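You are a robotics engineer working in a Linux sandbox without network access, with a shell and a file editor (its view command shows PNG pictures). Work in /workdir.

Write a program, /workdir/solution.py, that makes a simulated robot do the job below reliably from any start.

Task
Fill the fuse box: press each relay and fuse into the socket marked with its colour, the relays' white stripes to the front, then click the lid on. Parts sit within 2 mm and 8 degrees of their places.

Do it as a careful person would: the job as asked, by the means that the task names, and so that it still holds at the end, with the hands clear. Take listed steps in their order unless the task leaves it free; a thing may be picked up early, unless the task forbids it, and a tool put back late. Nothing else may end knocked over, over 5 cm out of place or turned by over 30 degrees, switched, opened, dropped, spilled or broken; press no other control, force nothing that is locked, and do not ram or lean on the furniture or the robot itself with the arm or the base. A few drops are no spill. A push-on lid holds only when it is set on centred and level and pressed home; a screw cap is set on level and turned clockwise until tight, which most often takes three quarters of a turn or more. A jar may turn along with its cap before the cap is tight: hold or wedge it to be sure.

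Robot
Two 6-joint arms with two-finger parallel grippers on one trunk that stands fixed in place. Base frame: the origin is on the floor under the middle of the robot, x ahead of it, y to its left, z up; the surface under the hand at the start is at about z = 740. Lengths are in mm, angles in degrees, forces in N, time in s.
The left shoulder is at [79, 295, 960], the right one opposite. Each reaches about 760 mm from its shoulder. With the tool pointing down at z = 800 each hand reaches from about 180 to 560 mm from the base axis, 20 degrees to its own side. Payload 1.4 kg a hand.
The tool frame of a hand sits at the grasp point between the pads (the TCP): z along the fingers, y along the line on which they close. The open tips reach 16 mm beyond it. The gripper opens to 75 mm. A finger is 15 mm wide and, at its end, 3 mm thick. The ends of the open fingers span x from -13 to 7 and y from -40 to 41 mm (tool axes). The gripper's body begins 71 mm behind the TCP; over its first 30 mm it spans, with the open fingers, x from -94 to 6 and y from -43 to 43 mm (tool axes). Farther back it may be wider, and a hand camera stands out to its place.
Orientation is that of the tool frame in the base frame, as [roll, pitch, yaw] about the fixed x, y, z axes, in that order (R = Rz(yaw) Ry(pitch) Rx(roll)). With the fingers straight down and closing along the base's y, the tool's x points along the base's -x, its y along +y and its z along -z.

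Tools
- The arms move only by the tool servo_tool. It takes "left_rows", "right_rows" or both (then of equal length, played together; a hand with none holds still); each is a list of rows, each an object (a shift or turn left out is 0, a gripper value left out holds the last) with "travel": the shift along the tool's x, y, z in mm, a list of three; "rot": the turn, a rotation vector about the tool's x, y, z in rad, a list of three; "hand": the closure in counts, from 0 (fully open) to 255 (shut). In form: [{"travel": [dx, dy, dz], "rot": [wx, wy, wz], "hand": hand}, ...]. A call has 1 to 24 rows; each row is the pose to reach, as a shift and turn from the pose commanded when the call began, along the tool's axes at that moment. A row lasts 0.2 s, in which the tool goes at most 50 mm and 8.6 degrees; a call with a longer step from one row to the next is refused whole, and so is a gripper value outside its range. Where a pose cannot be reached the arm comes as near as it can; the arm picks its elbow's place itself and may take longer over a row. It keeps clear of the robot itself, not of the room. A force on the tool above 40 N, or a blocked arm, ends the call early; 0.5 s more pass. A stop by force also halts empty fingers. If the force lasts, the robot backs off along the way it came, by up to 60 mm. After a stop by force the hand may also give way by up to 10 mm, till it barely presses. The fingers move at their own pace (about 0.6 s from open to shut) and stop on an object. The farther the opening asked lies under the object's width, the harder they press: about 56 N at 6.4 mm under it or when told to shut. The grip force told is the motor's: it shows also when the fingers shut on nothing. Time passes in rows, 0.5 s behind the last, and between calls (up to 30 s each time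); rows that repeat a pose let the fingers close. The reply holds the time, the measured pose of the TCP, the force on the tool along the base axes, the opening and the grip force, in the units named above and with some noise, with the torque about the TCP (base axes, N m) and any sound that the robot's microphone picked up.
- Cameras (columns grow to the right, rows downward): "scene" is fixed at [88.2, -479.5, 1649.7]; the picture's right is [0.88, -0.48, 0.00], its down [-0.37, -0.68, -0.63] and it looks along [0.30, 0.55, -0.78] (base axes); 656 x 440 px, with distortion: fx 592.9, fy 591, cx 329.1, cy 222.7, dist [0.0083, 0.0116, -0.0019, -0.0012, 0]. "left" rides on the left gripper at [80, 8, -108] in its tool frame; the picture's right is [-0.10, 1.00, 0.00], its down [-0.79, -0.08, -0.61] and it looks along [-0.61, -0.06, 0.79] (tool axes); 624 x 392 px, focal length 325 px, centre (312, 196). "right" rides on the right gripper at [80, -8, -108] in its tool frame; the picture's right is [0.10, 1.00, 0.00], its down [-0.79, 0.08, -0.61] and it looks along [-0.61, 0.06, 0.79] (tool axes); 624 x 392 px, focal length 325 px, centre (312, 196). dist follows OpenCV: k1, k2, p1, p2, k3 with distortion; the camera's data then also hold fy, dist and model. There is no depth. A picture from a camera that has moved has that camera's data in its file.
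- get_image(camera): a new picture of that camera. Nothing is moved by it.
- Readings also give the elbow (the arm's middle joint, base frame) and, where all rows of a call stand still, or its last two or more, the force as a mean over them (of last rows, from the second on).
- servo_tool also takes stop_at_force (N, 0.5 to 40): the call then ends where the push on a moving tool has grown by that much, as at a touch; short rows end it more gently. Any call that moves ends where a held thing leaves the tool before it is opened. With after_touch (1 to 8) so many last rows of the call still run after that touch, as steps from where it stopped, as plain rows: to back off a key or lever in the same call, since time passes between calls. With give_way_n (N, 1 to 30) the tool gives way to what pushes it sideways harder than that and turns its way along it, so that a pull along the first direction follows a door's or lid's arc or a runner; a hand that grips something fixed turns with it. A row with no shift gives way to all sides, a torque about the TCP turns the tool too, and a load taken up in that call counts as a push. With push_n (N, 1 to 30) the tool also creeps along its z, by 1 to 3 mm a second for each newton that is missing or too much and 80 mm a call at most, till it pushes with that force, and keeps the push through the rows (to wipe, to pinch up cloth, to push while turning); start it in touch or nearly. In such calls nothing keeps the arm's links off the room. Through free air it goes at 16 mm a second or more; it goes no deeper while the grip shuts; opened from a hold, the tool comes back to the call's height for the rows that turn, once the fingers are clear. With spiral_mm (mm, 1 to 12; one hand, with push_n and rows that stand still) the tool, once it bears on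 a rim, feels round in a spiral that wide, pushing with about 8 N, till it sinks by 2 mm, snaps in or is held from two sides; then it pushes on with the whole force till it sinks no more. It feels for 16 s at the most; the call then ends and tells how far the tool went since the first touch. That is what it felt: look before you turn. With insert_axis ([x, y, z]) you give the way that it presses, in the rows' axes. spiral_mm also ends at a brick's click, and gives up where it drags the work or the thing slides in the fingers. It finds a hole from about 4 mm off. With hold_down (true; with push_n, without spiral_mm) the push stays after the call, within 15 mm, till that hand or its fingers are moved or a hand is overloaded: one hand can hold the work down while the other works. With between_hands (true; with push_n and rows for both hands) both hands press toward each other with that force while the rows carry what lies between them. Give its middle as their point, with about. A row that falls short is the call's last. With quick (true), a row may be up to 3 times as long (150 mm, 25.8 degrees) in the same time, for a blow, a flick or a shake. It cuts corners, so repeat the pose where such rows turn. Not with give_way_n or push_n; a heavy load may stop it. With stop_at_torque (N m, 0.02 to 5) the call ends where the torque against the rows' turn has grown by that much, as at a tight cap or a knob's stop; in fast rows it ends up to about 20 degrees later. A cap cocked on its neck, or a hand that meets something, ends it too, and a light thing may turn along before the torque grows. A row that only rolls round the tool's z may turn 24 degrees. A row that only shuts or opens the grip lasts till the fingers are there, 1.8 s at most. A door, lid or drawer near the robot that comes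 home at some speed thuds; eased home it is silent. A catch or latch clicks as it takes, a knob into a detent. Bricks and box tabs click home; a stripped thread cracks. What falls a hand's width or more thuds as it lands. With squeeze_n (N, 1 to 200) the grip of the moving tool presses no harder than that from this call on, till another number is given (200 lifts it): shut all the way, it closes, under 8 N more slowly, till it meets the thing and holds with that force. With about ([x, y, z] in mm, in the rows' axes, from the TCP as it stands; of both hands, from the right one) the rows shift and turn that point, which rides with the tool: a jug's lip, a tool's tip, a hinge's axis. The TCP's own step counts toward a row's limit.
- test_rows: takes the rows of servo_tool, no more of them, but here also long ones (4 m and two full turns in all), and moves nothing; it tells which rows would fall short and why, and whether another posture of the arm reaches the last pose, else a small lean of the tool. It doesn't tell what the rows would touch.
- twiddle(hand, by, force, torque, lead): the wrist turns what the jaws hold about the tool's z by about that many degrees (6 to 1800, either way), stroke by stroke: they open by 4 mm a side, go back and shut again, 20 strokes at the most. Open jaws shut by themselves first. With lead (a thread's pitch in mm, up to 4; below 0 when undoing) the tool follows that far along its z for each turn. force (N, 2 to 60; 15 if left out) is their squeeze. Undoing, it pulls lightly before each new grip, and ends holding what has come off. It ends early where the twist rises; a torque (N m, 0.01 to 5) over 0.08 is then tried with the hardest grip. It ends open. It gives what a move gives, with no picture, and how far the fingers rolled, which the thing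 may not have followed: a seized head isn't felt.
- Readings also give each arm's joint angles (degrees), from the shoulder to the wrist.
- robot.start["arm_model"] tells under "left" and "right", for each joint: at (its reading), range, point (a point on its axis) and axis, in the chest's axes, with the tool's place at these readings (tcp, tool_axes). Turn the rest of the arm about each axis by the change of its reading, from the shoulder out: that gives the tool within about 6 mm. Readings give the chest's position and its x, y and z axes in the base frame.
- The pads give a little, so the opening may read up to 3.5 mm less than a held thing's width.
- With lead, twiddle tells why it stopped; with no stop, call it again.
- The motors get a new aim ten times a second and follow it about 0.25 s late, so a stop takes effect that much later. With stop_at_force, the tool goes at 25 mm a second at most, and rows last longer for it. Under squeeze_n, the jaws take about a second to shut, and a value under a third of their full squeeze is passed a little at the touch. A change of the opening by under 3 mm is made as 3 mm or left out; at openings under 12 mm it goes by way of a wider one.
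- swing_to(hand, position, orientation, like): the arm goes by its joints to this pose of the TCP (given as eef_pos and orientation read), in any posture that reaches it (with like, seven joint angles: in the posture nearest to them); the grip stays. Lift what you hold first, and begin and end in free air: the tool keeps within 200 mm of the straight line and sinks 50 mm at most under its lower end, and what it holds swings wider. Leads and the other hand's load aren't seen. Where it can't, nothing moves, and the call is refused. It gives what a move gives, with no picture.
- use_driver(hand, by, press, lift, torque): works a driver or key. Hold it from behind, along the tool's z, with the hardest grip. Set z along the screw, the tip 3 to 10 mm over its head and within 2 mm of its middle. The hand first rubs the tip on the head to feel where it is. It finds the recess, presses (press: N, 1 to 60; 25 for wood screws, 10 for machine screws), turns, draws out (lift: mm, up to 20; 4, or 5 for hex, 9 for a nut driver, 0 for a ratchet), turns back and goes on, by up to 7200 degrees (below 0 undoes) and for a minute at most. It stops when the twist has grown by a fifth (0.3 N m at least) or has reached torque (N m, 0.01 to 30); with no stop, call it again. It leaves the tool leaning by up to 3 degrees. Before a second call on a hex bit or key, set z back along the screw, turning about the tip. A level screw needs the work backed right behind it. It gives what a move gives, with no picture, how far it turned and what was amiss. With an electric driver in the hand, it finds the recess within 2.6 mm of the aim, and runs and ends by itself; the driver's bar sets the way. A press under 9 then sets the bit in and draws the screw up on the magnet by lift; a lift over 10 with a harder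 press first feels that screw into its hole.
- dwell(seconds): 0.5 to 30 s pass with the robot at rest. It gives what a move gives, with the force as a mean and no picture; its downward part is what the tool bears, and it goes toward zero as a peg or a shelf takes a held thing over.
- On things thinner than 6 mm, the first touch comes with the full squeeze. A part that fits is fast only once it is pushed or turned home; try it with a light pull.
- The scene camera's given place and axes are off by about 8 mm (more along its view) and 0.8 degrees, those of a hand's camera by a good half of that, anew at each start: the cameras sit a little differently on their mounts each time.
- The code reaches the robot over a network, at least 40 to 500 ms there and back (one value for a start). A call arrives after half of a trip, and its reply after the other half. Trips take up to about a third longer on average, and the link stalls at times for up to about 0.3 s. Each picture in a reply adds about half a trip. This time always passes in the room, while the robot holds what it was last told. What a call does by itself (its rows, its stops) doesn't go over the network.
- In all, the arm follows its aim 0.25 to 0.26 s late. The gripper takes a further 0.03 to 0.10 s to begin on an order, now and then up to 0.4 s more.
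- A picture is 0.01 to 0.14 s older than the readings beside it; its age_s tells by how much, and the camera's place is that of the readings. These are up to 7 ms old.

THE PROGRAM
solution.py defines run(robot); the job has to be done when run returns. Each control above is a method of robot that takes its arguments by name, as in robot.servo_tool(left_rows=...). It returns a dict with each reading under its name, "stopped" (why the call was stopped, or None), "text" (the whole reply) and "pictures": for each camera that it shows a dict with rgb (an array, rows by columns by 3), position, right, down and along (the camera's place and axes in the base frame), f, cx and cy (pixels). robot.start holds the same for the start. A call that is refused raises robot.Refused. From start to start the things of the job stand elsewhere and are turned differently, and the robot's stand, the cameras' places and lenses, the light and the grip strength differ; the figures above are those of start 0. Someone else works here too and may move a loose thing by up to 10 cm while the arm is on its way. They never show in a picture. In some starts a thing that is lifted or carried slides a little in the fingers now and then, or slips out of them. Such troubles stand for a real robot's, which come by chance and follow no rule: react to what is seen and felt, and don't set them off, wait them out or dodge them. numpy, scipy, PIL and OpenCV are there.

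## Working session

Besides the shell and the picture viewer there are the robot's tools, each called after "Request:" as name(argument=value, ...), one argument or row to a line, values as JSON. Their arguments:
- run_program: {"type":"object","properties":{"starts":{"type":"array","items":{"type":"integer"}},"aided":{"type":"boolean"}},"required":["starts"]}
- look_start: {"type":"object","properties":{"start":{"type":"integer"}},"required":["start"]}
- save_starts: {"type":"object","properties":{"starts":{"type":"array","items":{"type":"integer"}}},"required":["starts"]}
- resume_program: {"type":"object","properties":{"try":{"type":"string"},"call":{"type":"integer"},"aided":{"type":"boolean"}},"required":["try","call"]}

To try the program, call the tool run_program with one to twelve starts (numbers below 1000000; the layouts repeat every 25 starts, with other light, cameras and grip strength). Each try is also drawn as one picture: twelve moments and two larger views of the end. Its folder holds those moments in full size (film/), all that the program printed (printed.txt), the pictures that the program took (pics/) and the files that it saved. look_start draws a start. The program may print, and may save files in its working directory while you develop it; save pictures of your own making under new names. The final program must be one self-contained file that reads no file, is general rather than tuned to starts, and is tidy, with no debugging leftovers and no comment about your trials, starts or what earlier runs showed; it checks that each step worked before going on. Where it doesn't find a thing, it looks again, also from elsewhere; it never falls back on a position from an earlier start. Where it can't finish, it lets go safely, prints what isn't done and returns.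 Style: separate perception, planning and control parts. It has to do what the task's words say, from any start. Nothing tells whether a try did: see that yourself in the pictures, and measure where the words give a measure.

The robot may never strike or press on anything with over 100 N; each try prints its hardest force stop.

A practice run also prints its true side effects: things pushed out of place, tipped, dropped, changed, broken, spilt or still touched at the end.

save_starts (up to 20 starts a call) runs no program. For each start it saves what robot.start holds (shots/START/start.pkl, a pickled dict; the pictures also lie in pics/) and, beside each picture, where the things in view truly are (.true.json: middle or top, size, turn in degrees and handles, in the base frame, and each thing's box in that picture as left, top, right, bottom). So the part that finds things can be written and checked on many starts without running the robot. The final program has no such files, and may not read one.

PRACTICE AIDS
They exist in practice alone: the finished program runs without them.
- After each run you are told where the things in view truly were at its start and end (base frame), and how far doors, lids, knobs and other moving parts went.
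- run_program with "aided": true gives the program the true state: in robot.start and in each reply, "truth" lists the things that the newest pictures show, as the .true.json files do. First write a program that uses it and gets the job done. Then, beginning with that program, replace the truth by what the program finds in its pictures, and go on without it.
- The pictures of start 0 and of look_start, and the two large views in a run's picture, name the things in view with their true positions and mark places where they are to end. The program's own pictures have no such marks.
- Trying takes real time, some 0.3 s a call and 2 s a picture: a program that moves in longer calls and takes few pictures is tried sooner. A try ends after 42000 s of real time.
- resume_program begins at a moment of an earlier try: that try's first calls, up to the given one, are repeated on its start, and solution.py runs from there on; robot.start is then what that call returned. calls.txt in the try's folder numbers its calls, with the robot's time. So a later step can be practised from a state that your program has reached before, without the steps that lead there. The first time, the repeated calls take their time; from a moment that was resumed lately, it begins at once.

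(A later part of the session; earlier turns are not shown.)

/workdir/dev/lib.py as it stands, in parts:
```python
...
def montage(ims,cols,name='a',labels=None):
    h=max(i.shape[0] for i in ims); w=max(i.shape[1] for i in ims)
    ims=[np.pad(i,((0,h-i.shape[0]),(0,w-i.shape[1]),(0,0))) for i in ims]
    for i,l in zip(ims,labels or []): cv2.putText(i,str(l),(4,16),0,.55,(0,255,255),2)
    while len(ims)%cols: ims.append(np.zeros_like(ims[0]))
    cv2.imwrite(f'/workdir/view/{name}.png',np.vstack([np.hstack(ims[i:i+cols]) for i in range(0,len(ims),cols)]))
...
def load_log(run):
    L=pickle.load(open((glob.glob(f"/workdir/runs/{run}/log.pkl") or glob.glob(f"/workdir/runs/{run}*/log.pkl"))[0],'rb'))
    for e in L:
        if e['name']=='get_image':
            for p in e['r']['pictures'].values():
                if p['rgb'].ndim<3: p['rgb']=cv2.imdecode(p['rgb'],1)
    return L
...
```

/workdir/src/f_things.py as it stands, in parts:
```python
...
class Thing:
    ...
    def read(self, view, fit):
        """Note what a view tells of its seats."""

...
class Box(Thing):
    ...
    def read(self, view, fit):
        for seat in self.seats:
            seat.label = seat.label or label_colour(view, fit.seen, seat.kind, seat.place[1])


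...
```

Request:
run_program(
  starts=[2,3,9,12],
  aided=true,
)

```text
start 2: the program ran to its end; ended at 845 s after 359 calls; force stops 0; side effects: none; picture: runs/026_start2/film.png
truly, at the start (base frame, mm): grey relay middle [348.0, 370.0, 767.0], turned -102.0 degrees; black relay middle [336.0, 313.0, 767.0], turned -102.0 degrees; purple relay middle [410.0, 386.0, 767.0], turned -102.0 degrees; black relay middle [398.0, 329.0, 767.0], turned -102.0 degrees; grey relay middle [360.0, 426.0, 767.0], turned -102.0 degrees; orange fuse middle [467.0, -116.0, 765.0], turned -104.0 degrees; yellow fuse middle [411.0, -102.0, 765.0], turned -104.0 degrees; blue fuse middle [434.0, -250.0, 765.0], turned -104.0 degrees; green fuse middle [389.0, -192.0, 765.0], turned -104.0 degrees; red fuse middle [445.0, -205.0, 765.0], turned -104.0 degrees; yellow fuse middle [400.0, -147.0, 765.0], turned -104.0 degrees; orange fuse middle [456.0, -161.0, 765.0], turned -104.0 degrees; green fuse middle [378.0, -236.0, 765.0], turned -104.0 degrees; fuse box lid middle [620.0, 404.0, 773.0], turned -97.0 degrees; relay holder middle [376.0, 364.0, 750.0], turned -102.0 degrees; fuse holder middle [422.0, -176.0, 750.0], turned -104.0 degrees
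truly, at the end (base frame, mm): grey relay middle [552.0, 170.0, 784.0], turned -90.0 degrees; black relay middle [552.0, 20.0, 784.0], turned -91.0 degrees; purple relay middle [552.0, 70.0, 784.0], turned -91.0 degrees; black relay middle [552.0, 120.0, 783.0], turned -90.0 degrees; grey relay middle [552.0, -30.0, 783.0], turned -89.0 degrees; orange fuse middle [467.0, -116.0, 765.0], turned -104.0 degrees; yellow fuse middle [411.0, -102.0, 765.0], turned -104.0 degrees; blue fuse middle [434.0, -250.0, 765.0], turned -104.0 degrees; green fuse middle [389.0, -192.0, 765.0], turned -104.0 degrees; red fuse middle [445.0, -205.0, 765.0], turned -104.0 degrees; yellow fuse middle [400.0, -147.0, 765.0], turned -104.0 degrees; orange fuse middle [456.0, -161.0, 765.0], turned -104.0 degrees; green fuse middle [378.0, -236.0, 765.0], turned -104.0 degrees; fuse box lid middle [620.0, 404.0, 773.0], turned -97.0 degrees; relay holder middle [376.0, 364.0, 750.0], turned -102.0 degrees; fuse holder middle [422.0, -176.0, 750.0], turned -104.0 degrees
Setback: the grey relay slipped out of the fingers.
Setback: the black relay slipped out of the fingers.
Setback: the black relay wasn't found.
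Setback: the black relay slipped out of the fingers.
Setback: the black relay slipped out of the fingers.
Setback: the fingers missed the black relay.
Not done: fuse place 1 of the fuse box isn't filled; fuse place 2 of the fuse box isn't filled; fuse place 3 of the fuse box isn't filled; fuse place 4 of the fuse box isn't filled; fuse place 5 of the fuse box isn't filled; fuse place 6 of the fuse box isn't filled; fuse place 7 of the fuse box isn't filled; fuse place 8 of the fuse box isn't filled; the lid isn't on.

start 3: the program ran to its end; ended at 461 s after 189 calls; force stops 0; side effects: none; picture: runs/026_start3/film.png
truly, at the start (base frame, mm): grey relay middle [326.0, 277.0, 767.0], turned -69.0 degrees; black relay middle [346.0, 223.0, 767.0], turned -69.0 degrees; purple relay middle [369.0, 325.0, 767.0], turned -69.0 degrees; black relay middle [390.0, 271.0, 767.0], turned -69.0 degrees; grey relay middle [305.0, 331.0, 767.0], turned -69.0 degrees; orange fuse middle [364.0, -85.0, 765.0], turned -68.0 degrees; yellow fuse middle [310.0, -107.0, 765.0], turned -68.0 degrees; blue fuse middle [416.0, -214.0, 765.0], turned -68.0 degrees; green fuse middle [345.0, -192.0, 765.0], turned -68.0 degrees; red fuse middle [398.0, -171.0, 765.0], turned -68.0 degrees; yellow fuse middle [327.0, -150.0, 765.0], turned -68.0 degrees; orange fuse middle [381.0, -128.0, 765.0], turned -68.0 degrees; green fuse middle [362.0, -235.0, 765.0], turned -68.0 degrees; fuse box lid middle [561.0, 395.0, 773.0], turned -69.0 degrees; fuse holder middle [363.0, -160.0, 750.0], turned -68.0 degrees; relay holder middle [353.0, 287.0, 750.0], turned -69.0 degrees
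truly, at the end (base frame, mm): grey relay middle [552.0, 170.0, 783.0], turned -90.0 degrees; black relay middle [346.0, 223.0, 767.0], turned -69.0 degrees; purple relay middle [370.0, 325.0, 767.0], turned -69.0 degrees; black relay middle [390.0, 270.0, 767.0], turned -69.0 degrees; grey relay middle [330.0, 310.0, 779.0], turned -71.0 degrees; orange fuse middle [364.0, -85.0, 765.0], turned -68.0 degrees; yellow fuse middle [310.0, -107.0, 765.0], turned -68.0 degrees; blue fuse middle [416.0, -214.0, 765.0], turned -68.0 degrees; green fuse middle [345.0, -192.0, 765.0], turned -68.0 degrees; red fuse middle [398.0, -171.0, 765.0], turned -68.0 degrees; yellow fuse middle [327.0, -150.0, 765.0], turned -68.0 degrees; orange fuse middle [381.0, -128.0, 765.0], turned -68.0 degrees; green fuse middle [362.0, -235.0, 765.0], turned -68.0 degrees; fuse box lid middle [561.0, 395.0, 773.0], turned -69.0 degrees; relay holder middle [353.0, 287.0, 750.0], turned -69.0 degrees; fuse holder middle [363.0, -160.0, 750.0], turned -68.0 degrees
Setback: the grey relay slipped out of the fingers.
Setback: the grey relay slipped out of the fingers.
Setback: the grey relay isn't where it was.
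Setback: the grey relay isn't where it was.
Setback: row 2 steps farther than a row can; nothing moved.
Setback: row 2 steps farther than a row can; nothing moved.
Setback: row 1 steps farther than a row can; nothing moved.
Setback: row 1 steps farther than a row can; nothing moved.
Setback: row 2 steps farther than a row can; nothing moved.
Setback: row 2 steps farther than a row can; nothing moved.
Setback: row 2 steps farther than a row can; nothing moved.
Setback: row 2 steps farther than a row can; nothing moved.
Setback: row 2 steps farther than a row can; nothing moved.
Setback: row 1 steps farther than a row can; nothing moved.
Not done: relay place 2 of the fuse box isn't filled; relay place 3 of the fuse box isn't filled; relay place 4 of the fuse box isn't filled; relay place 5 of the fuse box isn't filled; fuse place 1 of the fuse box isn't filled; fuse place 2 of the fuse box isn't filled; fuse place 3 of the fuse box isn't filled; fuse place 4 of the fuse box isn't filled; fuse place 5 of the fuse box isn't filled; fuse place 6 of the fuse box isn't filled; fuse place 7 of the fuse box isn't filled; fuse place 8 of the fuse box isn't filled; the lid isn't on.

start 9: the program ran to its end; ended at 758 s after 332 calls; force stops 0; side effects: none; picture: runs/026_start9/film.png
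truly, at the start (base frame, mm): grey relay middle [330.0, 175.0, 767.0], turned -69.0 degrees; black relay middle [351.0, 121.0, 767.0], turned -69.0 degrees; purple relay middle [374.0, 223.0, 767.0], turned -69.0 degrees; black relay middle [395.0, 168.0, 767.0], turned -69.0 degrees; grey relay middle [309.0, 229.0, 767.0], turned -69.0 degrees; orange fuse middle [609.0, -209.0, 765.0], turned -81.0 degrees; yellow fuse middle [552.0, -219.0, 765.0], turned -81.0 degrees; blue fuse middle [632.0, -346.0, 765.0], turned -81.0 degrees; green fuse middle [567.0, -310.0, 765.0], turned -81.0 degrees; red fuse middle [624.0, -300.0, 765.0], turned -81.0 degrees; yellow fuse middle [559.0, -264.0, 765.0], turned -81.0 degrees; orange fuse middle [617.0, -255.0, 765.0], turned -81.0 degrees; green fuse middle [574.0, -355.0, 765.0], turned -81.0 degrees; fuse box lid middle [578.0, 358.0, 773.0], turned -64.0 degrees; relay holder middle [357.0, 185.0, 750.0], turned -69.0 degrees; scrap tray middle [405.0, -770.0, 754.0], turned -90.0 degrees
truly, at the end (base frame, mm): grey relay middle [499.0, 61.0, 795.0], turned -84.0 degrees; black relay middle [552.0, -80.0, 784.0], turned -89.0 degrees; purple relay middle [552.0, 20.0, 784.0], turned -90.0 degrees; black relay middle [400.0, 101.0, 754.0], turned -70.0 degrees; grey relay middle [552.0, 120.0, 784.0], turned -91.0 degrees; orange fuse middle [609.0, -209.0, 765.0], turned -81.0 degrees; yellow fuse middle [552.0, -219.0, 765.0], turned -81.0 degrees; blue fuse middle [632.0, -346.0, 765.0], turned -81.0 degrees; green fuse middle [567.0, -310.0, 765.0], turned -81.0 degrees; red fuse middle [624.0, -300.0, 765.0], turned -81.0 degrees; yellow fuse middle [559.0, -264.0, 765.0], turned -81.0 degrees; orange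 fuse middle [617.0, -255.0, 765.0], turned -81.0 degrees; green fuse middle [574.0, -355.0, 765.0], turned -81.0 degrees; fuse box lid middle [578.0, 358.0, 773.0], turned -64.0 degrees; fuse holder middle [592.0, -282.0, 750.0], turned -81.0 degrees; relay holder middle [357.0, 185.0, 750.0], turned -69.0 degrees
Setback: the grey relay slipped out of the fingers.
Setback: the left hand was stopped on its way.
Setback: the grey relay has moved.
Setback: the grey relay has moved.
Setback: the grey relay is out of reach.
Setback: the black relay slipped out of the fingers.
Setback: the black relay is out of reach.
Setback: the black relay slipped out of the fingers.
Setback: the purple relay slipped out of the fingers.
Setback: the fuse box doesn't show.
Setback: the black relay is out of reach.
Setback: row 2 steps farther than a row can; nothing moved.
Setback: row 2 steps farther than a row can; nothing moved.
Setback: row 2 steps farther than a row can; nothing moved.
Setback: row 2 steps farther than a row can; nothing moved.
Setback: row 2 steps farther than a row can; nothing moved.
Setback: row 2 steps farther than a row can; nothing moved.
Setback: row 2 steps farther than a row can; nothing moved.
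Setback: row 2 steps farther than a row can; nothing moved.
Setback: row 2 steps farther than a row can; nothing moved.
Setback: row 2 steps farther than a row can; nothing moved.
Setback: row 2 steps farther than a row can; nothing moved.
Not done: relay place 2 of the fuse box isn't filled; relay place 4 of the fuse box isn't filled; fuse place 1 of the fuse box isn't filled; fuse place 2 of the fuse box isn't filled; fuse place 3 of the fuse box isn't filled; fuse place 4 of the fuse box isn't filled; fuse place 5 of the fuse box isn't filled; fuse place 6 of the fuse box isn't filled; fuse place 7 of the fuse box isn't filled; fuse place 8 of the fuse box isn't filled; the lid isn't on.

start 12: the program ran to its end; ended at 464 s after 210 calls; force stops 0; side effects: none; picture: runs/026_start12/film.png
truly, at the start (base frame, mm): grey relay middle [384.0, 282.0, 767.0], turned -65.0 degrees; black relay middle [408.0, 229.0, 767.0], turned -65.0 degrees; purple relay middle [424.0, 333.0, 767.0], turned -65.0 degrees; black relay middle [448.0, 280.0, 767.0], turned -65.0 degrees; grey relay middle [359.0, 334.0, 767.0], turned -65.0 degrees; orange fuse middle [399.0, -138.0, 765.0], turned -55.0 degrees; yellow fuse middle [352.0, -172.0, 765.0], turned -55.0 degrees; blue fuse middle [479.0, -251.0, 765.0], turned -55.0 degrees; green fuse middle [405.0, -247.0, 765.0], turned -55.0 degrees; red fuse middle [453.0, -213.0, 765.0], turned -55.0 degrees; yellow fuse middle [379.0, -210.0, 765.0], turned -55.0 degrees; orange fuse middle [426.0, -176.0, 765.0], turned -55.0 degrees; green fuse middle [432.0, -284.0, 765.0], turned -55.0 degrees; fuse box lid middle [611.0, 367.0, 773.0], turned -101.0 degrees; relay holder middle [410.0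, 294.0, 750.0], turned -65.0 degrees; fuse holder middle [416.0, -211.0, 750.0], turned -55.0 degrees
truly, at the end (base frame, mm): grey relay middle [519.0, 77.0, 795.0], turned -85.0 degrees; black relay middle [456.0, 185.0, 754.0], turned -110.0 degrees; purple relay middle [552.0, 20.0, 784.0], turned -90.0 degrees; black relay middle [350.0, 113.0, 759.0], turned 142.0 degrees; grey relay middle [485.0, 186.0, 754.0], turned -98.0 degrees; orange fuse middle [399.0, -138.0, 765.0], turned -55.0 degrees; yellow fuse middle [352.0, -172.0, 765.0], turned -55.0 degrees; blue fuse middle [479.0, -251.0, 765.0], turned -55.0 degrees; green fuse middle [405.0, -247.0, 765.0], turned -55.0 degrees; red fuse middle [453.0, -213.0, 765.0], turned -55.0 degrees; yellow fuse middle [379.0, -210.0, 765.0], turned -55.0 degrees; orange fuse middle [426.0, -176.0, 765.0], turned -55.0 degrees; green fuse middle [432.0, -284.0, 765.0], turned -55.0 degrees; fuse box lid middle [611.0, 367.0, 773.0], turned -101.0 degrees; relay holder middle [410.0, 294.0, 750.0], turned -65.0 degrees; fuse holder middle [416.0, -211.0, 750.0], turned -55.0 degrees
Setback: the grey relay slipped out of the fingers.
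Setback: the grey relay has moved.
Setback: the grey relay is out of reach.
Setback: the grey relay slipped out of the fingers.
Setback: the black relay slipped out of the fingers.
Setback: the black relay is out of reach.
Setback: the black relay slipped out of the fingers.
Setback: the grey relay is out of reach.
Setback: row 2 steps farther than a row can; nothing moved.
Setback: row 2 steps farther than a row can; nothing moved.
Setback: row 2 steps farther than a row can; nothing moved.
Setback: row 2 steps farther than a row can; nothing moved.
Setback: row 2 steps farther than a row can; nothing moved.
Setback: row 2 steps farther than a row can; nothing moved.
Setback: row 2 steps farther than a row can; nothing moved.
Setback: row 2 steps farther than a row can; nothing moved.
Setback: row 2 steps farther than a row can; nothing moved.
Setback: row 2 steps farther than a row can; nothing moved.
Setback: row 2 steps farther than a row can; nothing moved.
Setback: row 2 steps farther than a row can; nothing moved.
Not done: relay place 1 of the fuse box isn't filled; relay place 2 of the fuse box isn't filled; relay place 4 of the fuse box isn't filled; relay place 5 of the fuse box isn't filled; fuse place 1 of the fuse box isn't filled; fuse place 2 of the fuse box isn't filled; fuse place 3 of the fuse box isn't filled; fuse place 4 of the fuse box isn't filled; fuse place 5 of the fuse box isn't filled; fuse place 6 of the fuse box isn't filled; fuse place 7 of the fuse box isn't filled; fuse place 8 of the fuse box isn't filled; the lid isn't on.
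```

```bash
cd /workdir; for r in 2 3 9 12; do echo == $r; grep -E "DROP|STRAY|REGRASP|DRAG|PRINT|FELT|REPLY \['st|CRASH|identify" runs/026_start$r/trace.txt | sed -e 's/array//g; s/np.float64//g; s/  */ /g' | cut -c1-210 | awk '!/steps farther/ || !s++'; done
```

```text
== 2
[23 51s] DROP grey relay row 10 of 15 [538.9 175.82 849.96]
[24 53s] PRINT Setback: the grey relay slipped out of the fingers.
[31 66s] identify [501.31 216.96 740. ] None
[36 81s] identify [515.41 -69.66 740. ] None
[43 100s] identify [429.09 263.66 740. ] [ 427.54 265.84 740.43 -0. -0. -158.63]
[43 100s] STRAY grey relay (([ 427.54, 265.84, 740.43, -0. , -0. , -158.63]), 'pins', ([ 0.36, -0.93, -0. ])) [([436.0, 252.0, 754.0], -163.0, 90)]
[43 100s] REGRASP ('left', 28.0, 'yaw -69 lean -22', '->', (([323.5 , -21.26, 754. ]), ([-0.5 , -0.87, -0. ]), 'yaw -120 lean -22'), 12.0)
[59 151s] identify [341.13 -4.92 740. ] [341.11 -2.54 738.75 0. 0. 142.8 ]
[59 151s] STRAY grey relay (([341.11, -2.54, 738.75, 0. , 0. , 142.8 ]), 'pins', ([-0.6, -0.8, -0. ])) [([336.0, -14.0, 754.0], 143.0, 90)]
[59 151s] REGRASP ('left', 28.0, 'yaw -127 lean 45', '->', (([330., -10., 752.]), ([-0., -0., -1.]), 'yaw 60 lean -45'), (23.506102556336373))
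[78 214s] identify [330.58 -5.34 740. ] [325.17 -5.04 739.17 0. 0. 55.6 ]
[78 214s] STRAY grey relay (([325.17, -5.04, 739.17, 0. , 0. , 55.6 ]), 'pins', ([-0., -0., -1.])) [([324.0, -11.0, 759.0], -33.0, 0)]
[78 214s] REGRASP ('right', 28.0, 'yaw 56 lean 30', '->', 'relay place 5 of the fuse box', 36.0)
[123 302s] DROP black relay row 2 of 13 [404.13 267.33 860.32]
[124 304s] PRINT Setback: the black relay slipped out of the fingers.
[129 314s] identify [510.18 -73.67 740. ] None
[132 325s] identify [503.41 217.13 740. ] None
[135 336s] identify [512.03 -75.33 740. ] None
[137 343s] identify [566.5 427.17 740. ] None
[144 362s] identify [591.43 315.91 783.24] None
[146 369s] identify [582.26 462.97 785.58] None
[148 378s] identify [551. 43.32 778. ] None
[153 395s] identify [541.13 304.11 786.27] None
[157 405s] identify [609.21 517.05 786.37] None
[159 411s] identify [601.56 313.25 786.97] None
[161 417s] identify [585.72 459.26 787.5 ] None
[163 423s] identify [582.59 194.38 740. ] None
[169 437s] identify [592.89 466.48 788.06] None
[184 470s] identify [ 732.55 -174.71 740. ] None
[188 480s] STRAY black relay None []
[188 480s] PRINT Setback: the black relay wasn't found.
[199 499s] DROP black relay row 7 of 13 [539.25 177.79 861.82]
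[200 501s] PRINT Setback: the black relay slipped out of the fingers.
[209 515s] DROP black relay row 4 of 16 [461.17 198.02 860.5 ]
[210 517s] PRINT Setback: the black relay slipped out of the fingers.
[256 602s] identify [474.76 228.2 740. ] [458.15 232.78 736.54 0. 0. -2.07]
[256 602s] STRAY black relay (([458.15, 232.78, 736.54, 0. , 0. , -2.07]), 'pins', ([-0., -0., -1.])) [([465.0, 227.0, 759.0], -96.0, 0), ([428.0, 270.0, 759.0], -100.0, 0)]
[256 602s] REGRASP ('left', 28.0, 'yaw -2 lean 22', '->', 'relay place 2 of the fuse box', 36.0)
[263 623s] PRINT Setback: the fingers missed the black relay.
[267 628s] identify [424.97 278.46 740. ] [419.51 279.33 741.81 0. 0. -6.54]
[267 628s] STRAY black relay (([419.51, 279.33, 741.81, 0. , 0. , -6.54]), 'pins', ([-0., -0., -1.])) [([465.0, 227.0, 759.0], -96.0, 0), ([428.0, 270.0, 759.0], -100.0, 0)]
[267 628s] REGRASP ('left', 28.0, 'yaw -7 lean 22', '->', 'relay place 2 of the fuse box', 36.0)
[306 703s] identify [476.37 224.05 740. ] [456.63 229.77 737.15 0. 0. 177.08]
[306 703s] STRAY black relay (([456.63, 229.77, 737.15, 0. , 0. , 177.08]), 'pins', ([-0., -0., -1.])) [([465.0, 227.0, 759.0], -96.0, 0)]
[306 703s] REGRASP ('left', 28.0, 'yaw -93 lean 0', '->', (([330., -10., 752.]), ([-0., -0., -1.]), 'yaw -30 lean 0'), 24.0)
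[322 754s] identify [347.66 -6.85 740. ] [341.01 -7.19 740.14 0. 0. 54.63]
[322 754s] STRAY black relay (([341.01, -7.19, 740.14, 0. , 0. , 54.63]), 'pins', ([-0., -0., -1.])) [([341.0, -6.0, 759.0], -35.0, 0)]
[322 754s] REGRASP ('right', 28.0, 'yaw 55 lean 37', '->', 'relay place 4 of the fuse box', 36.0)
[359 845s] PRINT Not done: fuse place 1 of the fuse box isn't filled; fuse place 2 of the fuse box isn't filled; fuse place 3 of the fuse box isn't filled; fuse place 4 of the fuse box isn't filled; fuse place 
== 3
[25 59s] DROP grey relay row 6 of 16 [470.74 118.99 863.98]
[26 61s] PRINT Setback: the grey relay slipped out of the fingers.
[33 77s] identify [499.13 -59.42 740. ] None
[36 88s] identify [408.32 191.59 740. ] [404.44 193.21 738.12 0. 0. 17.02]
[36 88s] STRAY grey relay (([404.44, 193.21, 738.12, 0. , 0. , 17.02]), 'pins', ([-0., -0., -1.])) [([404.0, 191.0, 759.0], -76.0, 0)]
[36 88s] REGRASP ('left', 28.0, 'yaw 17 lean 22', '->', 'relay place 1 of the fuse box', 36.0)
[80 172s] DROP grey relay row 3 of 15 [401.66 247.59 858.29]
[81 174s] PRINT Setback: the grey relay slipped out of the fingers.
[85 180s] identify [513.55 212.71 740. ] None
[87 186s] identify [537.88 208.68 740. ] None
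[89 193s] identify [532.97 291.31 740. ] None
[94 208s] identify [498.82 -62.83 740. ] None
[98 217s] identify [537.92 536.01 740. ] None
[100 222s] identify [543.6 271.1 740. ] None
[102 229s] identify [697.54 284.9 740. ] None
[111 249s] identify [501.73 513.78 781.09] None
[113 255s] identify [538.72 211.56 740. ] None
[117 265s] identify [557.99 336.28 781.99] [551.65 363.06 783.32 0. 0. 25.64]
[117 265s] STRAY grey relay (([551.65, 363.06, 783.32, 0. , 0. , 25.64]), 'pins', ([-0.43, 0.9 , -0. ])) []
[117 265s] REGRASP None
[117 265s] DRAG left yaw -30 lean 24 [-35. -60.62 0. ]
[119 277s] PRINT Setback: the grey relay isn't where it was.
[123 285s] identify [514.09 213.74 740. ] None
[125 291s] identify [540.22 265.97 740. ] None
[127 297s] identify [533.71 288.37 740. ] None
[132 312s] identify [498.31 -62.17 740. ] None
[136 321s] identify [536.3 535.5 740. ] None
[138 327s] identify [543.56 268.47 740. ] None
[140 333s] identify [533.65 218.72 740. ] None
[142 340s] identify [698.14 285.8 740. ] None
[151 361s] identify [618.41 687.87 740. ] None
[153 366s] identify [516.61 216.09 740. ] None
[155 372s] identify [536.92 212.71 740. ] None
[159 383s] identify [558.46 338.26 781.68] [556.63 368.32 777.16 0. 0. 25.6 ]
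[159 383s] STRAY grey relay (([556.63, 368.32, 777.16, 0. , 0. , 25.6 ]), 'pins', ([-0.43, 0.9 , -0. ])) []
[159 383s] REGRASP ('left', 28.0, 'yaw -64 lean 7', '->', (([381.26, 46.5 , 754. ]), ([ 0.87, 0.5 , -0. ]), 'yaw -150 lean 7'), (1.0060673431256362))
[161 404s] PRINT Setback: the grey relay isn't where it was.
[165 412s] identify [514.31 214.37 740. ] None
[167 419s] identify [540.65 264.98 740. ] None
[169 425s] identify [532.72 291.63 740. ] None
[174 441s] identify [498.7 -62.48 740. ] None
[176 447s] PRINT Setback: row 2 steps farther than a row can; nothing moved.
[179 456s] PRINT Not done: relay place 2 of the fuse box isn't filled; relay place 3 of the fuse box isn't filled; relay place 4 of the fuse box isn't filled; relay place 5 of the fuse box isn't filled; fuse pl
== 9
[24 53s] DROP grey relay row 8 of 13 [552.19 22.83 854.14]
[25 54s] PRINT Setback: the grey relay slipped out of the fingers.
[30 67s] PRINT Setback: the left hand was stopped on its way.
[34 77s] identify [532.15 285.17 740. ] None
[38 87s] identify [503.34 158.03 740. ] [496.88 131.29 740.08 0. 0. 89.49]
[38 87s] STRAY grey relay (([496.88, 131.29, 740.08, 0. , 0. , 89.49]), 'pins', ([-0., -0., -1.])) [([499.0, 61.0, 795.0], -84.0, 0)]
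[38 87s] REGRASP None
[38 87s] DRAG left yaw -15 lean 8 [-49.5 -49.5 0. ]
[42 100s] PRINT Setback: the grey relay has moved.
[42 100s] REGRASP None
[42 100s] DRAG left yaw -60 lean 16 [-49.5 -49.5 0. ]
[46 113s] PRINT Setback: the grey relay has moved.
[46 113s] REGRASP None
[46 113s] PRINT Setback: the grey relay is out of reach.
[58 145s] DROP black relay row 5 of 13 [503.62 4.04 859.7 ]
[59 147s] PRINT Setback: the black relay slipped out of the fingers.
[70 177s] identify [501.6 160.87 740. ] None
[75 191s] identify [ 511.21 -131.54 740. ] [ 492.9 -109.58 728.03 0. 0. -0.69]
[75 191s] STRAY black relay (([ 492.9 , -109.58, 728.03, 0. , 0. , -0.69]), 'pins', ([ 0.01, 1. , -0. ])) [([427.0, 64.0, 759.0], -77.0, 0)]
[75 191s] REGRASP None
[75 191s] PRINT Setback: the black relay is out of reach.
[87 223s] DROP black relay row 5 of 13 [506.46 26.83 860.3 ]
[88 224s] PRINT Setback: the black relay slipped out of the fingers.
[97 240s] DROP purple relay row 5 of 13 [499.37 78.32 860.4 ]
[98 241s] PRINT Setback: the purple relay slipped out of the fingers.
[106 254s] identify [387.48 148.83 761.98] [386.85 148.43 761.1 0. 0. -26.04]
[106 254s] STRAY purple relay (([386.85, 148.43, 761.1 , 0. , 0. , -26.04]), 'pins', ([ 0.44, 0.9 , -0. ])) [([395.0, 149.0, 774.0], -26.0, 90)]
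[106 254s] REGRASP ('right', 28.0, 'yaw 64 lean 45', '->', (([ 370., -150., 752.]), ([-0., -0., -1.]), 'yaw -90 lean -45'), 24.0)
[123 309s] identify [ 373.86 -152.06 740. ] [ 371.06 -151.47 741.29 -0. -0. -90.15]
[123 309s] STRAY purple relay (([ 371.06, -151.47, 741.29, -0. , -0. , -90.15]), 'pins', ([-0., -0., -1.])) [([376.0, -139.0, 759.0], -179.0, 0)]
[123 309s] REGRASP ('left', 28.0, 'yaw -90 lean 30', '->', 'relay place 1 of the fuse box', 36.0)
[136 345s] PRINT Setback: the fuse box doesn't show.
[147 377s] identify [377.22 -7.74 740. ] [374.7 -8.38 741.62 0. 0. 0.8 ]
[147 377s] STRAY purple relay (([374.7 , -8.38, 741.62, 0. , 0. , 0.8 ]), 'pins', ([-0., -0., -1.])) [([376.0, 2.0, 759.0], -88.0, 0)]
[147 377s] REGRASP ('left', 28.0, 'yaw 1 lean 22', '->', 'relay place 1 of the fuse box', 36.0)
[206 505s] identify [504.18 161.36 740. ] None
[212 516s] identify [399.31 98.06 740. ] None
[214 522s] identify [426.41 63.96 740. ] [420.16 63.19 744.67 0. 0. 12.67]
[214 522s] STRAY grey relay (([420.16, 63.19, 744.67, 0. , 0. , 12.67]), 'pins', ([-0., -0., -1.])) [([499.0, 61.0, 795.0], -84.0, 0)]
[214 522s] REGRASP ('left', 28.0, 'yaw 13 lean 22', '->', 'relay place 2 of the fuse box', 36.0)
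[269 632s] identify [ 511. -129.83 740. ] [ 490.28 -107.91 734.7 0. 0. -1.36]
[269 632s] STRAY black relay (([ 490.28, -107.91, 734.7 , 0. , 0. , -1.36]), 'pins', ([ 0.02, 1. , -0. ])) [([400.0, 101.0, 754.0], -70.0, 90)]
[269 632s] REGRASP None
[269 632s] PRINT Setback: the black relay is out of reach.
[321 753s] PRINT Setback: row 2 steps farther than a row can; nothing moved.
[321 753s] PRINT Not done: relay place 2 of the fuse box isn't filled; relay place 4 of the fuse box isn't filled; fuse place 1 of the fuse box isn't filled; fuse place 2 of the fuse box isn't filled; fuse plac
== 12
[24 52s] DROP grey relay row 10 of 15 [563.48 17.3 848.86]
[25 53s] PRINT Setback: the grey relay slipped out of the fingers.
[35 72s] identify [506.49 152.9 740. ] None
[37 78s] identify [558.35 413.03 740. ] None
[39 84s] identify [532.53 163.79 740. ] None
[43 94s] identify [ 510.24 -127.5 740. ] None
[45 100s] identify [ 743.22 -226.02 740. ] None
[47 104s] identify [573.53 311.85 781.74] None
[65 150s] identify [596.5 366.44 781.56] None
[69 158s] identify [594.52 403.51 781.44] None
[71 163s] identify [596.15 387.28 781.78] None
[77 176s] identify [511.94 162.23 740. ] None
[79 183s] identify [557.52 396.74 740. ] None
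[81 188s] identify [574.12 459.95 740. ] None
[85 198s] identify [ 513.12 -128.36 740. ] [ 508.47 -126.53 741.26 0. 0. 0.93]
[85 198s] STRAY grey relay (([ 508.47, -126.53, 741.26, 0. , 0. , 0.93]), 'pins', ([-0., 0., 1.])) []
[85 198s] REGRASP None
[85 198s] DRAG right yaw -0 lean 16 [-70. 0. 0.]
[87 216s] PRINT Setback: the grey relay has moved.
[87 216s] REGRASP None
[87 216s] PRINT Setback: the grey relay is out of reach.
[99 253s] DROP grey relay row 8 of 16 [523.87 76.42 860.63]
[100 255s] PRINT Setback: the grey relay slipped out of the fingers.
[109 272s] DROP black relay row 5 of 13 [524.95 71.99 861.5 ]
[110 273s] PRINT Setback: the black relay slipped out of the fingers.
[114 280s] identify [601.36 226.03 740. ] None
[117 289s] identify [ 505.11 -124.65 740. ] [ 490.43 -104.05 733.89 0. 0. 0.22]
[117 289s] STRAY black relay (([ 490.43, -104.05, 733.89, 0. , 0. , 0.22]), 'pins', ([-0., 1., -0.])) [([456.0, 185.0, 754.0], -110.0, 90)]
[117 289s] REGRASP None
[117 289s] PRINT Setback: the black relay is out of reach.
[137 332s] DROP black relay row 7 of 14 [548.3 47.23 860.24]
[138 334s] PRINT Setback: the black relay slipped out of the fingers.
[162 377s] identify [596.77 225.83 740. ] None
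[166 384s] identify [502.49 153.53 740. ] [491.12 130.72 741.62 -0. -0. -91.15]
[166 384s] STRAY grey relay (([491.12, 130.72, 741.62, -0. , -0. , -91.15]), 'pins', ([ 1. , -0.02, -0. ])) [([519.0, 77.0, 795.0], -85.0, 0), ([485.0, 186.0, 754.0], -98.0, 90)]
[166 384s] REGRASP None
[166 384s] PRINT Setback: the grey relay is out of reach.
[197 454s] PRINT Setback: row 2 steps farther than a row can; nothing moved.
[198 462s] PRINT Not done: relay place 1 of the fuse box isn't filled; relay place 2 of the fuse box isn't filled; relay place 4 of the fuse box isn't filled; relay place 5 of the fuse box isn't filled; fuse pl
```

```bash
cd /workdir; cat dev/lib.py; ls runs/026_start12/pics | head -30 | tr '\n' ' '; grep -n "" runs/026_start12/calls.txt | sed -n 24,48p | cut -c1-120
```

```text
import glob, pickle, json, sys, time, os
for _f in sorted(glob.glob('/workdir/src/[a-y]_*.py')): exec(compile(open(_f).read(),_f,'exec'))
np.set_printoptions(suppress=True,precision=2,linewidth=200)
def start(s): return pickle.load(open(f'/workdir/shots/{s}/start.pkl','rb'))
def truth(s):
    d={}
    for c in ['scene','left','right']:
        for t in json.load(open(f'/workdir/shots/{s}/pics/000_{c}.true.json'))['things']: d[(t['name'],tuple(t['centre']))]=t
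    return list(d.values())
def overlay(view,fits,sc=2,crop=None,gamma=1):
    im=(255*(np.clip(view.rgb,0,255)/255)**gamma).astype(np.uint8)[:,:,::-1].copy()
    im=cv2.resize(im,None,fx=sc,fy=sc,interpolation=cv2.INTER_CUBIC)
    cov=cv2.resize(view.covered,None,fx=sc,fy=sc,interpolation=cv2.INTER_NEAREST)
    cs,_=cv2.findContours(cov,cv2.RETR_LIST,cv2.CHAIN_APPROX_NONE); cv2.drawContours(im,cs,-1,(255,128,0),1)
    for f in fits:
        if f is None or not f.count: continue
        px=view.pixels(apply(f.seen,f.edges.points))
        for p,ok in zip(px,f.found):
            cv2.circle(im,tuple(np.round(((p+.5)*sc-.5)*16).astype(int).tolist()),int(16*max(.7,sc/4)),(0,255,0) if ok else (0,0,255),-1,cv2.LINE_AA,4)
    if crop: im=im[crop[1]*sc:crop[3]*sc,crop[0]*sc:crop[2]*sc]
    return im
def montage(ims,cols,name='a',labels=None):
    h=max(i.shape[0] for i in ims); w=max(i.shape[1] for i in ims)
    ims=[np.pad(i,((0,h-i.shape[0]),(0,w-i.shape[1]),(0,0))) for i in ims]
    for i,l in zip(ims,labels or []): cv2.putText(i,str(l),(4,16),0,.55,(0,255,255),2)
    while len(ims)%cols: ims.append(np.zeros_like(ims[0]))
    cv2.imwrite(f'/workdir/view/{name}.png',np.vstack([np.hstack(ims[i:i+cols]) for i in range(0,len(ims),cols)]))
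def readpose(r,side): return pose(r[side+'_eef_pos'],Rotation.from_euler('xyz',r[side+'_orientation'],degrees=True).as_matrix())
COL={Relay:['grey','grey','black','purple','black'],Fuse:['yellow','yellow','green','green','orange','orange','red','blue']}
def mounts(S):
    M={};B={}
    for side in ('left','right'):
        B[side]=colour_balance(S['pictures'][side])
        v=View(S['pictures'][side],B[side]); nom=inverse(readpose(S,side))@v.told
        M[side]=inverse(fit_fingers(v,nom,75).seen)
    return M,B
def load_log(run):
    L=pickle.load(open((glob.glob(f"/workdir/runs/{run}/log.pkl") or glob.glob(f"/workdir/runs/{run}*/log.pkl"))[0],'rb'))
    for e in L:
        if e['name']=='get_image':
            for p in e['r']['pictures'].values():
                if p['rgb'].ndim<3: p['rgb']=cv2.imdecode(p['rgb'],1)
    return L
class FakeRobot:
    def __init__(s,S): s.start=S
def P6(T): return np.r_[T[:3,3],turn_vector(T)]
000_left.json 000_left.png 000_right.json 000_right.png 000_scene.json 000_scene.png 002_left.json 002_left.png 006_right.json 006_right.png 010_left.json 010_left.png 013_left.json 013_left.png 015_right.json 015_right.png 018_right.json 018_right.png 021_left.json 021_left.png 023_left.json 023_left.png 035_left.json 035_left.png 038_left.json 038_left.png 040_left.json 040_left.png 043_left.json 043_left.png 24:24 51.8 s servo_tool
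25:25 53.2 s servo_tool
26:26 57.9 s servo_tool
27:27 58.2 s get_image
28:28 61.9 s servo_tool
29:29 62.1 s get_image
30:30 65.8 s servo_tool
31:31 66.0 s get_image
32:32 68.9 s servo_tool
33:33 69.2 s get_image
34:34 71.7 s servo_tool
35:35 71.9 s get_image
36:36 78.3 s servo_tool
37:37 78.5 s get_image
38:38 84.0 s servo_tool
39:39 84.2 s get_image
40:40 90.9 s servo_tool
41:41 91.1 s get_image
42:42 93.8 s servo_tool
43:43 94.0 s get_image
44:44 99.7 s servo_tool
45:45 100.0 s get_image
46:46 104.1 s servo_tool
47:47 104.3 s get_image
48:48 112.0 s servo_tool
```

View /workdir/runs/026_start12/film.png

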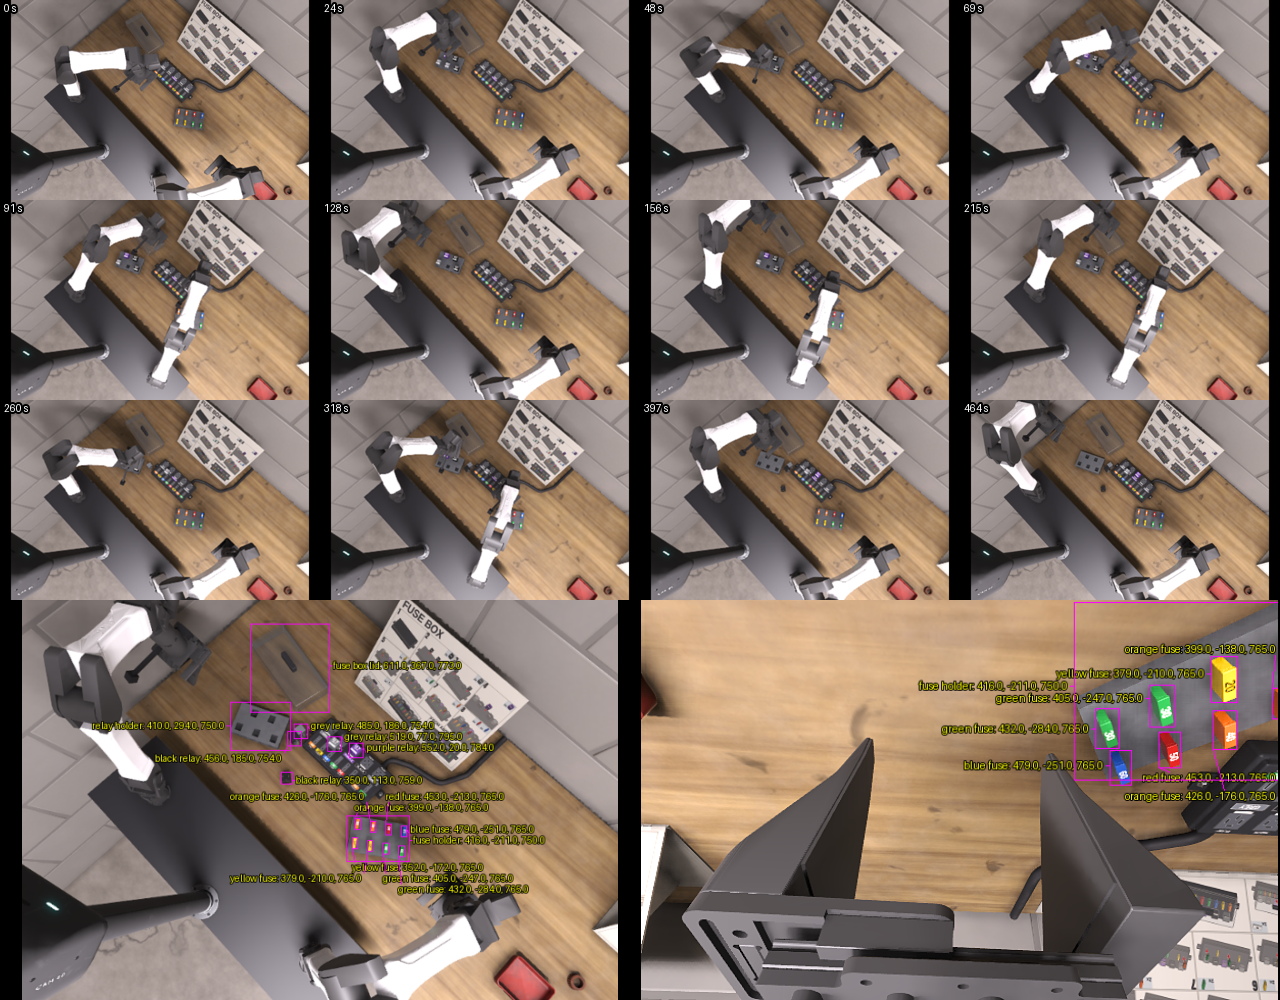

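```bash
cd /workdir; cat > dev/t70.py <<'EOF'
exec(open('/workdir/dev/lib.py').read())
ims=[];labs=[]
for run,ns in (('026_start12',(27,35,85,166)),('026_start3',(83,117)),('026_start9',(38,136))):
    L=load_log(run)
    for e in L:
        if e['n'] in ns and e['name']=='get_image':
            p=list(e['r']['pictures'].values())[0]; ims.append(p['rgb'][:,:,::-1].copy()); labs.append(f"{run} {e['n']}")
montage(ims,2,'a',labs)
EOF
python dev/t70.py; grep -n -B3 -A2 "stopped on its way" runs/026_start9/trace.txt | cut -c1-330;  grep -n -B8 "doesn't show" runs/026_start9/trace.txt | cut -c1-200
```

```text
25-[27 59s]   see lid left [567.82 363.76 787.24   0.    -0.    24.51] sup 0.93 203 sag [1.13 3.19]
26-[27 59s] FOUND lid []
27-[30 67s] REPLY ["left hand out of reach, approached as far as the arm can: row 9 (row 9: the arm can't take that pose from this posture; short by 8.0 mm and 0.0 degrees)"]
28:[30 67s] PRINT Setback: the left hand was stopped on its way.
29-[34 77s]   identify [532.15 285.17 740.  ] None
30-[38 87s]   identify [503.34 158.03 740.  ] [496.88 131.29 740.08   0.     0.    89.49]
82-[128 330s]   see purple relay left [ 368.35 -140.24  749.64    0.     -0.    -90.23] sup 1.00 122 sag [1.86 3.89]
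83-[130 334s]   took [-1.89 -0.35 -2.79 -0.01  0.53  0.47] gap 27.3
84-[133 341s]   held [ 0.73  0.11 -0.77  0.14 -0.03  0.1 ] sup 0.88 99
85-[133 341s]   see fuse box left [513.63  22.42 781.9    0.    -0.    -0.83] sup 0.74 404 sag [1.32 2.78]
86-[135 345s]   held [ 0.65  0.16 -0.64 -0.07 -0.13  0.01] sup 0.86 94
87-[135 345s]   see fuse box left NONE
88-[136 345s]   held [ 0.67  0.15 -0.67 -0.08 -0.11 -0.03] sup 0.89 98
89-[136 345s]   see fuse box left NONE
90:[136 345s] PRINT Setback: the fuse box doesn't show.
```

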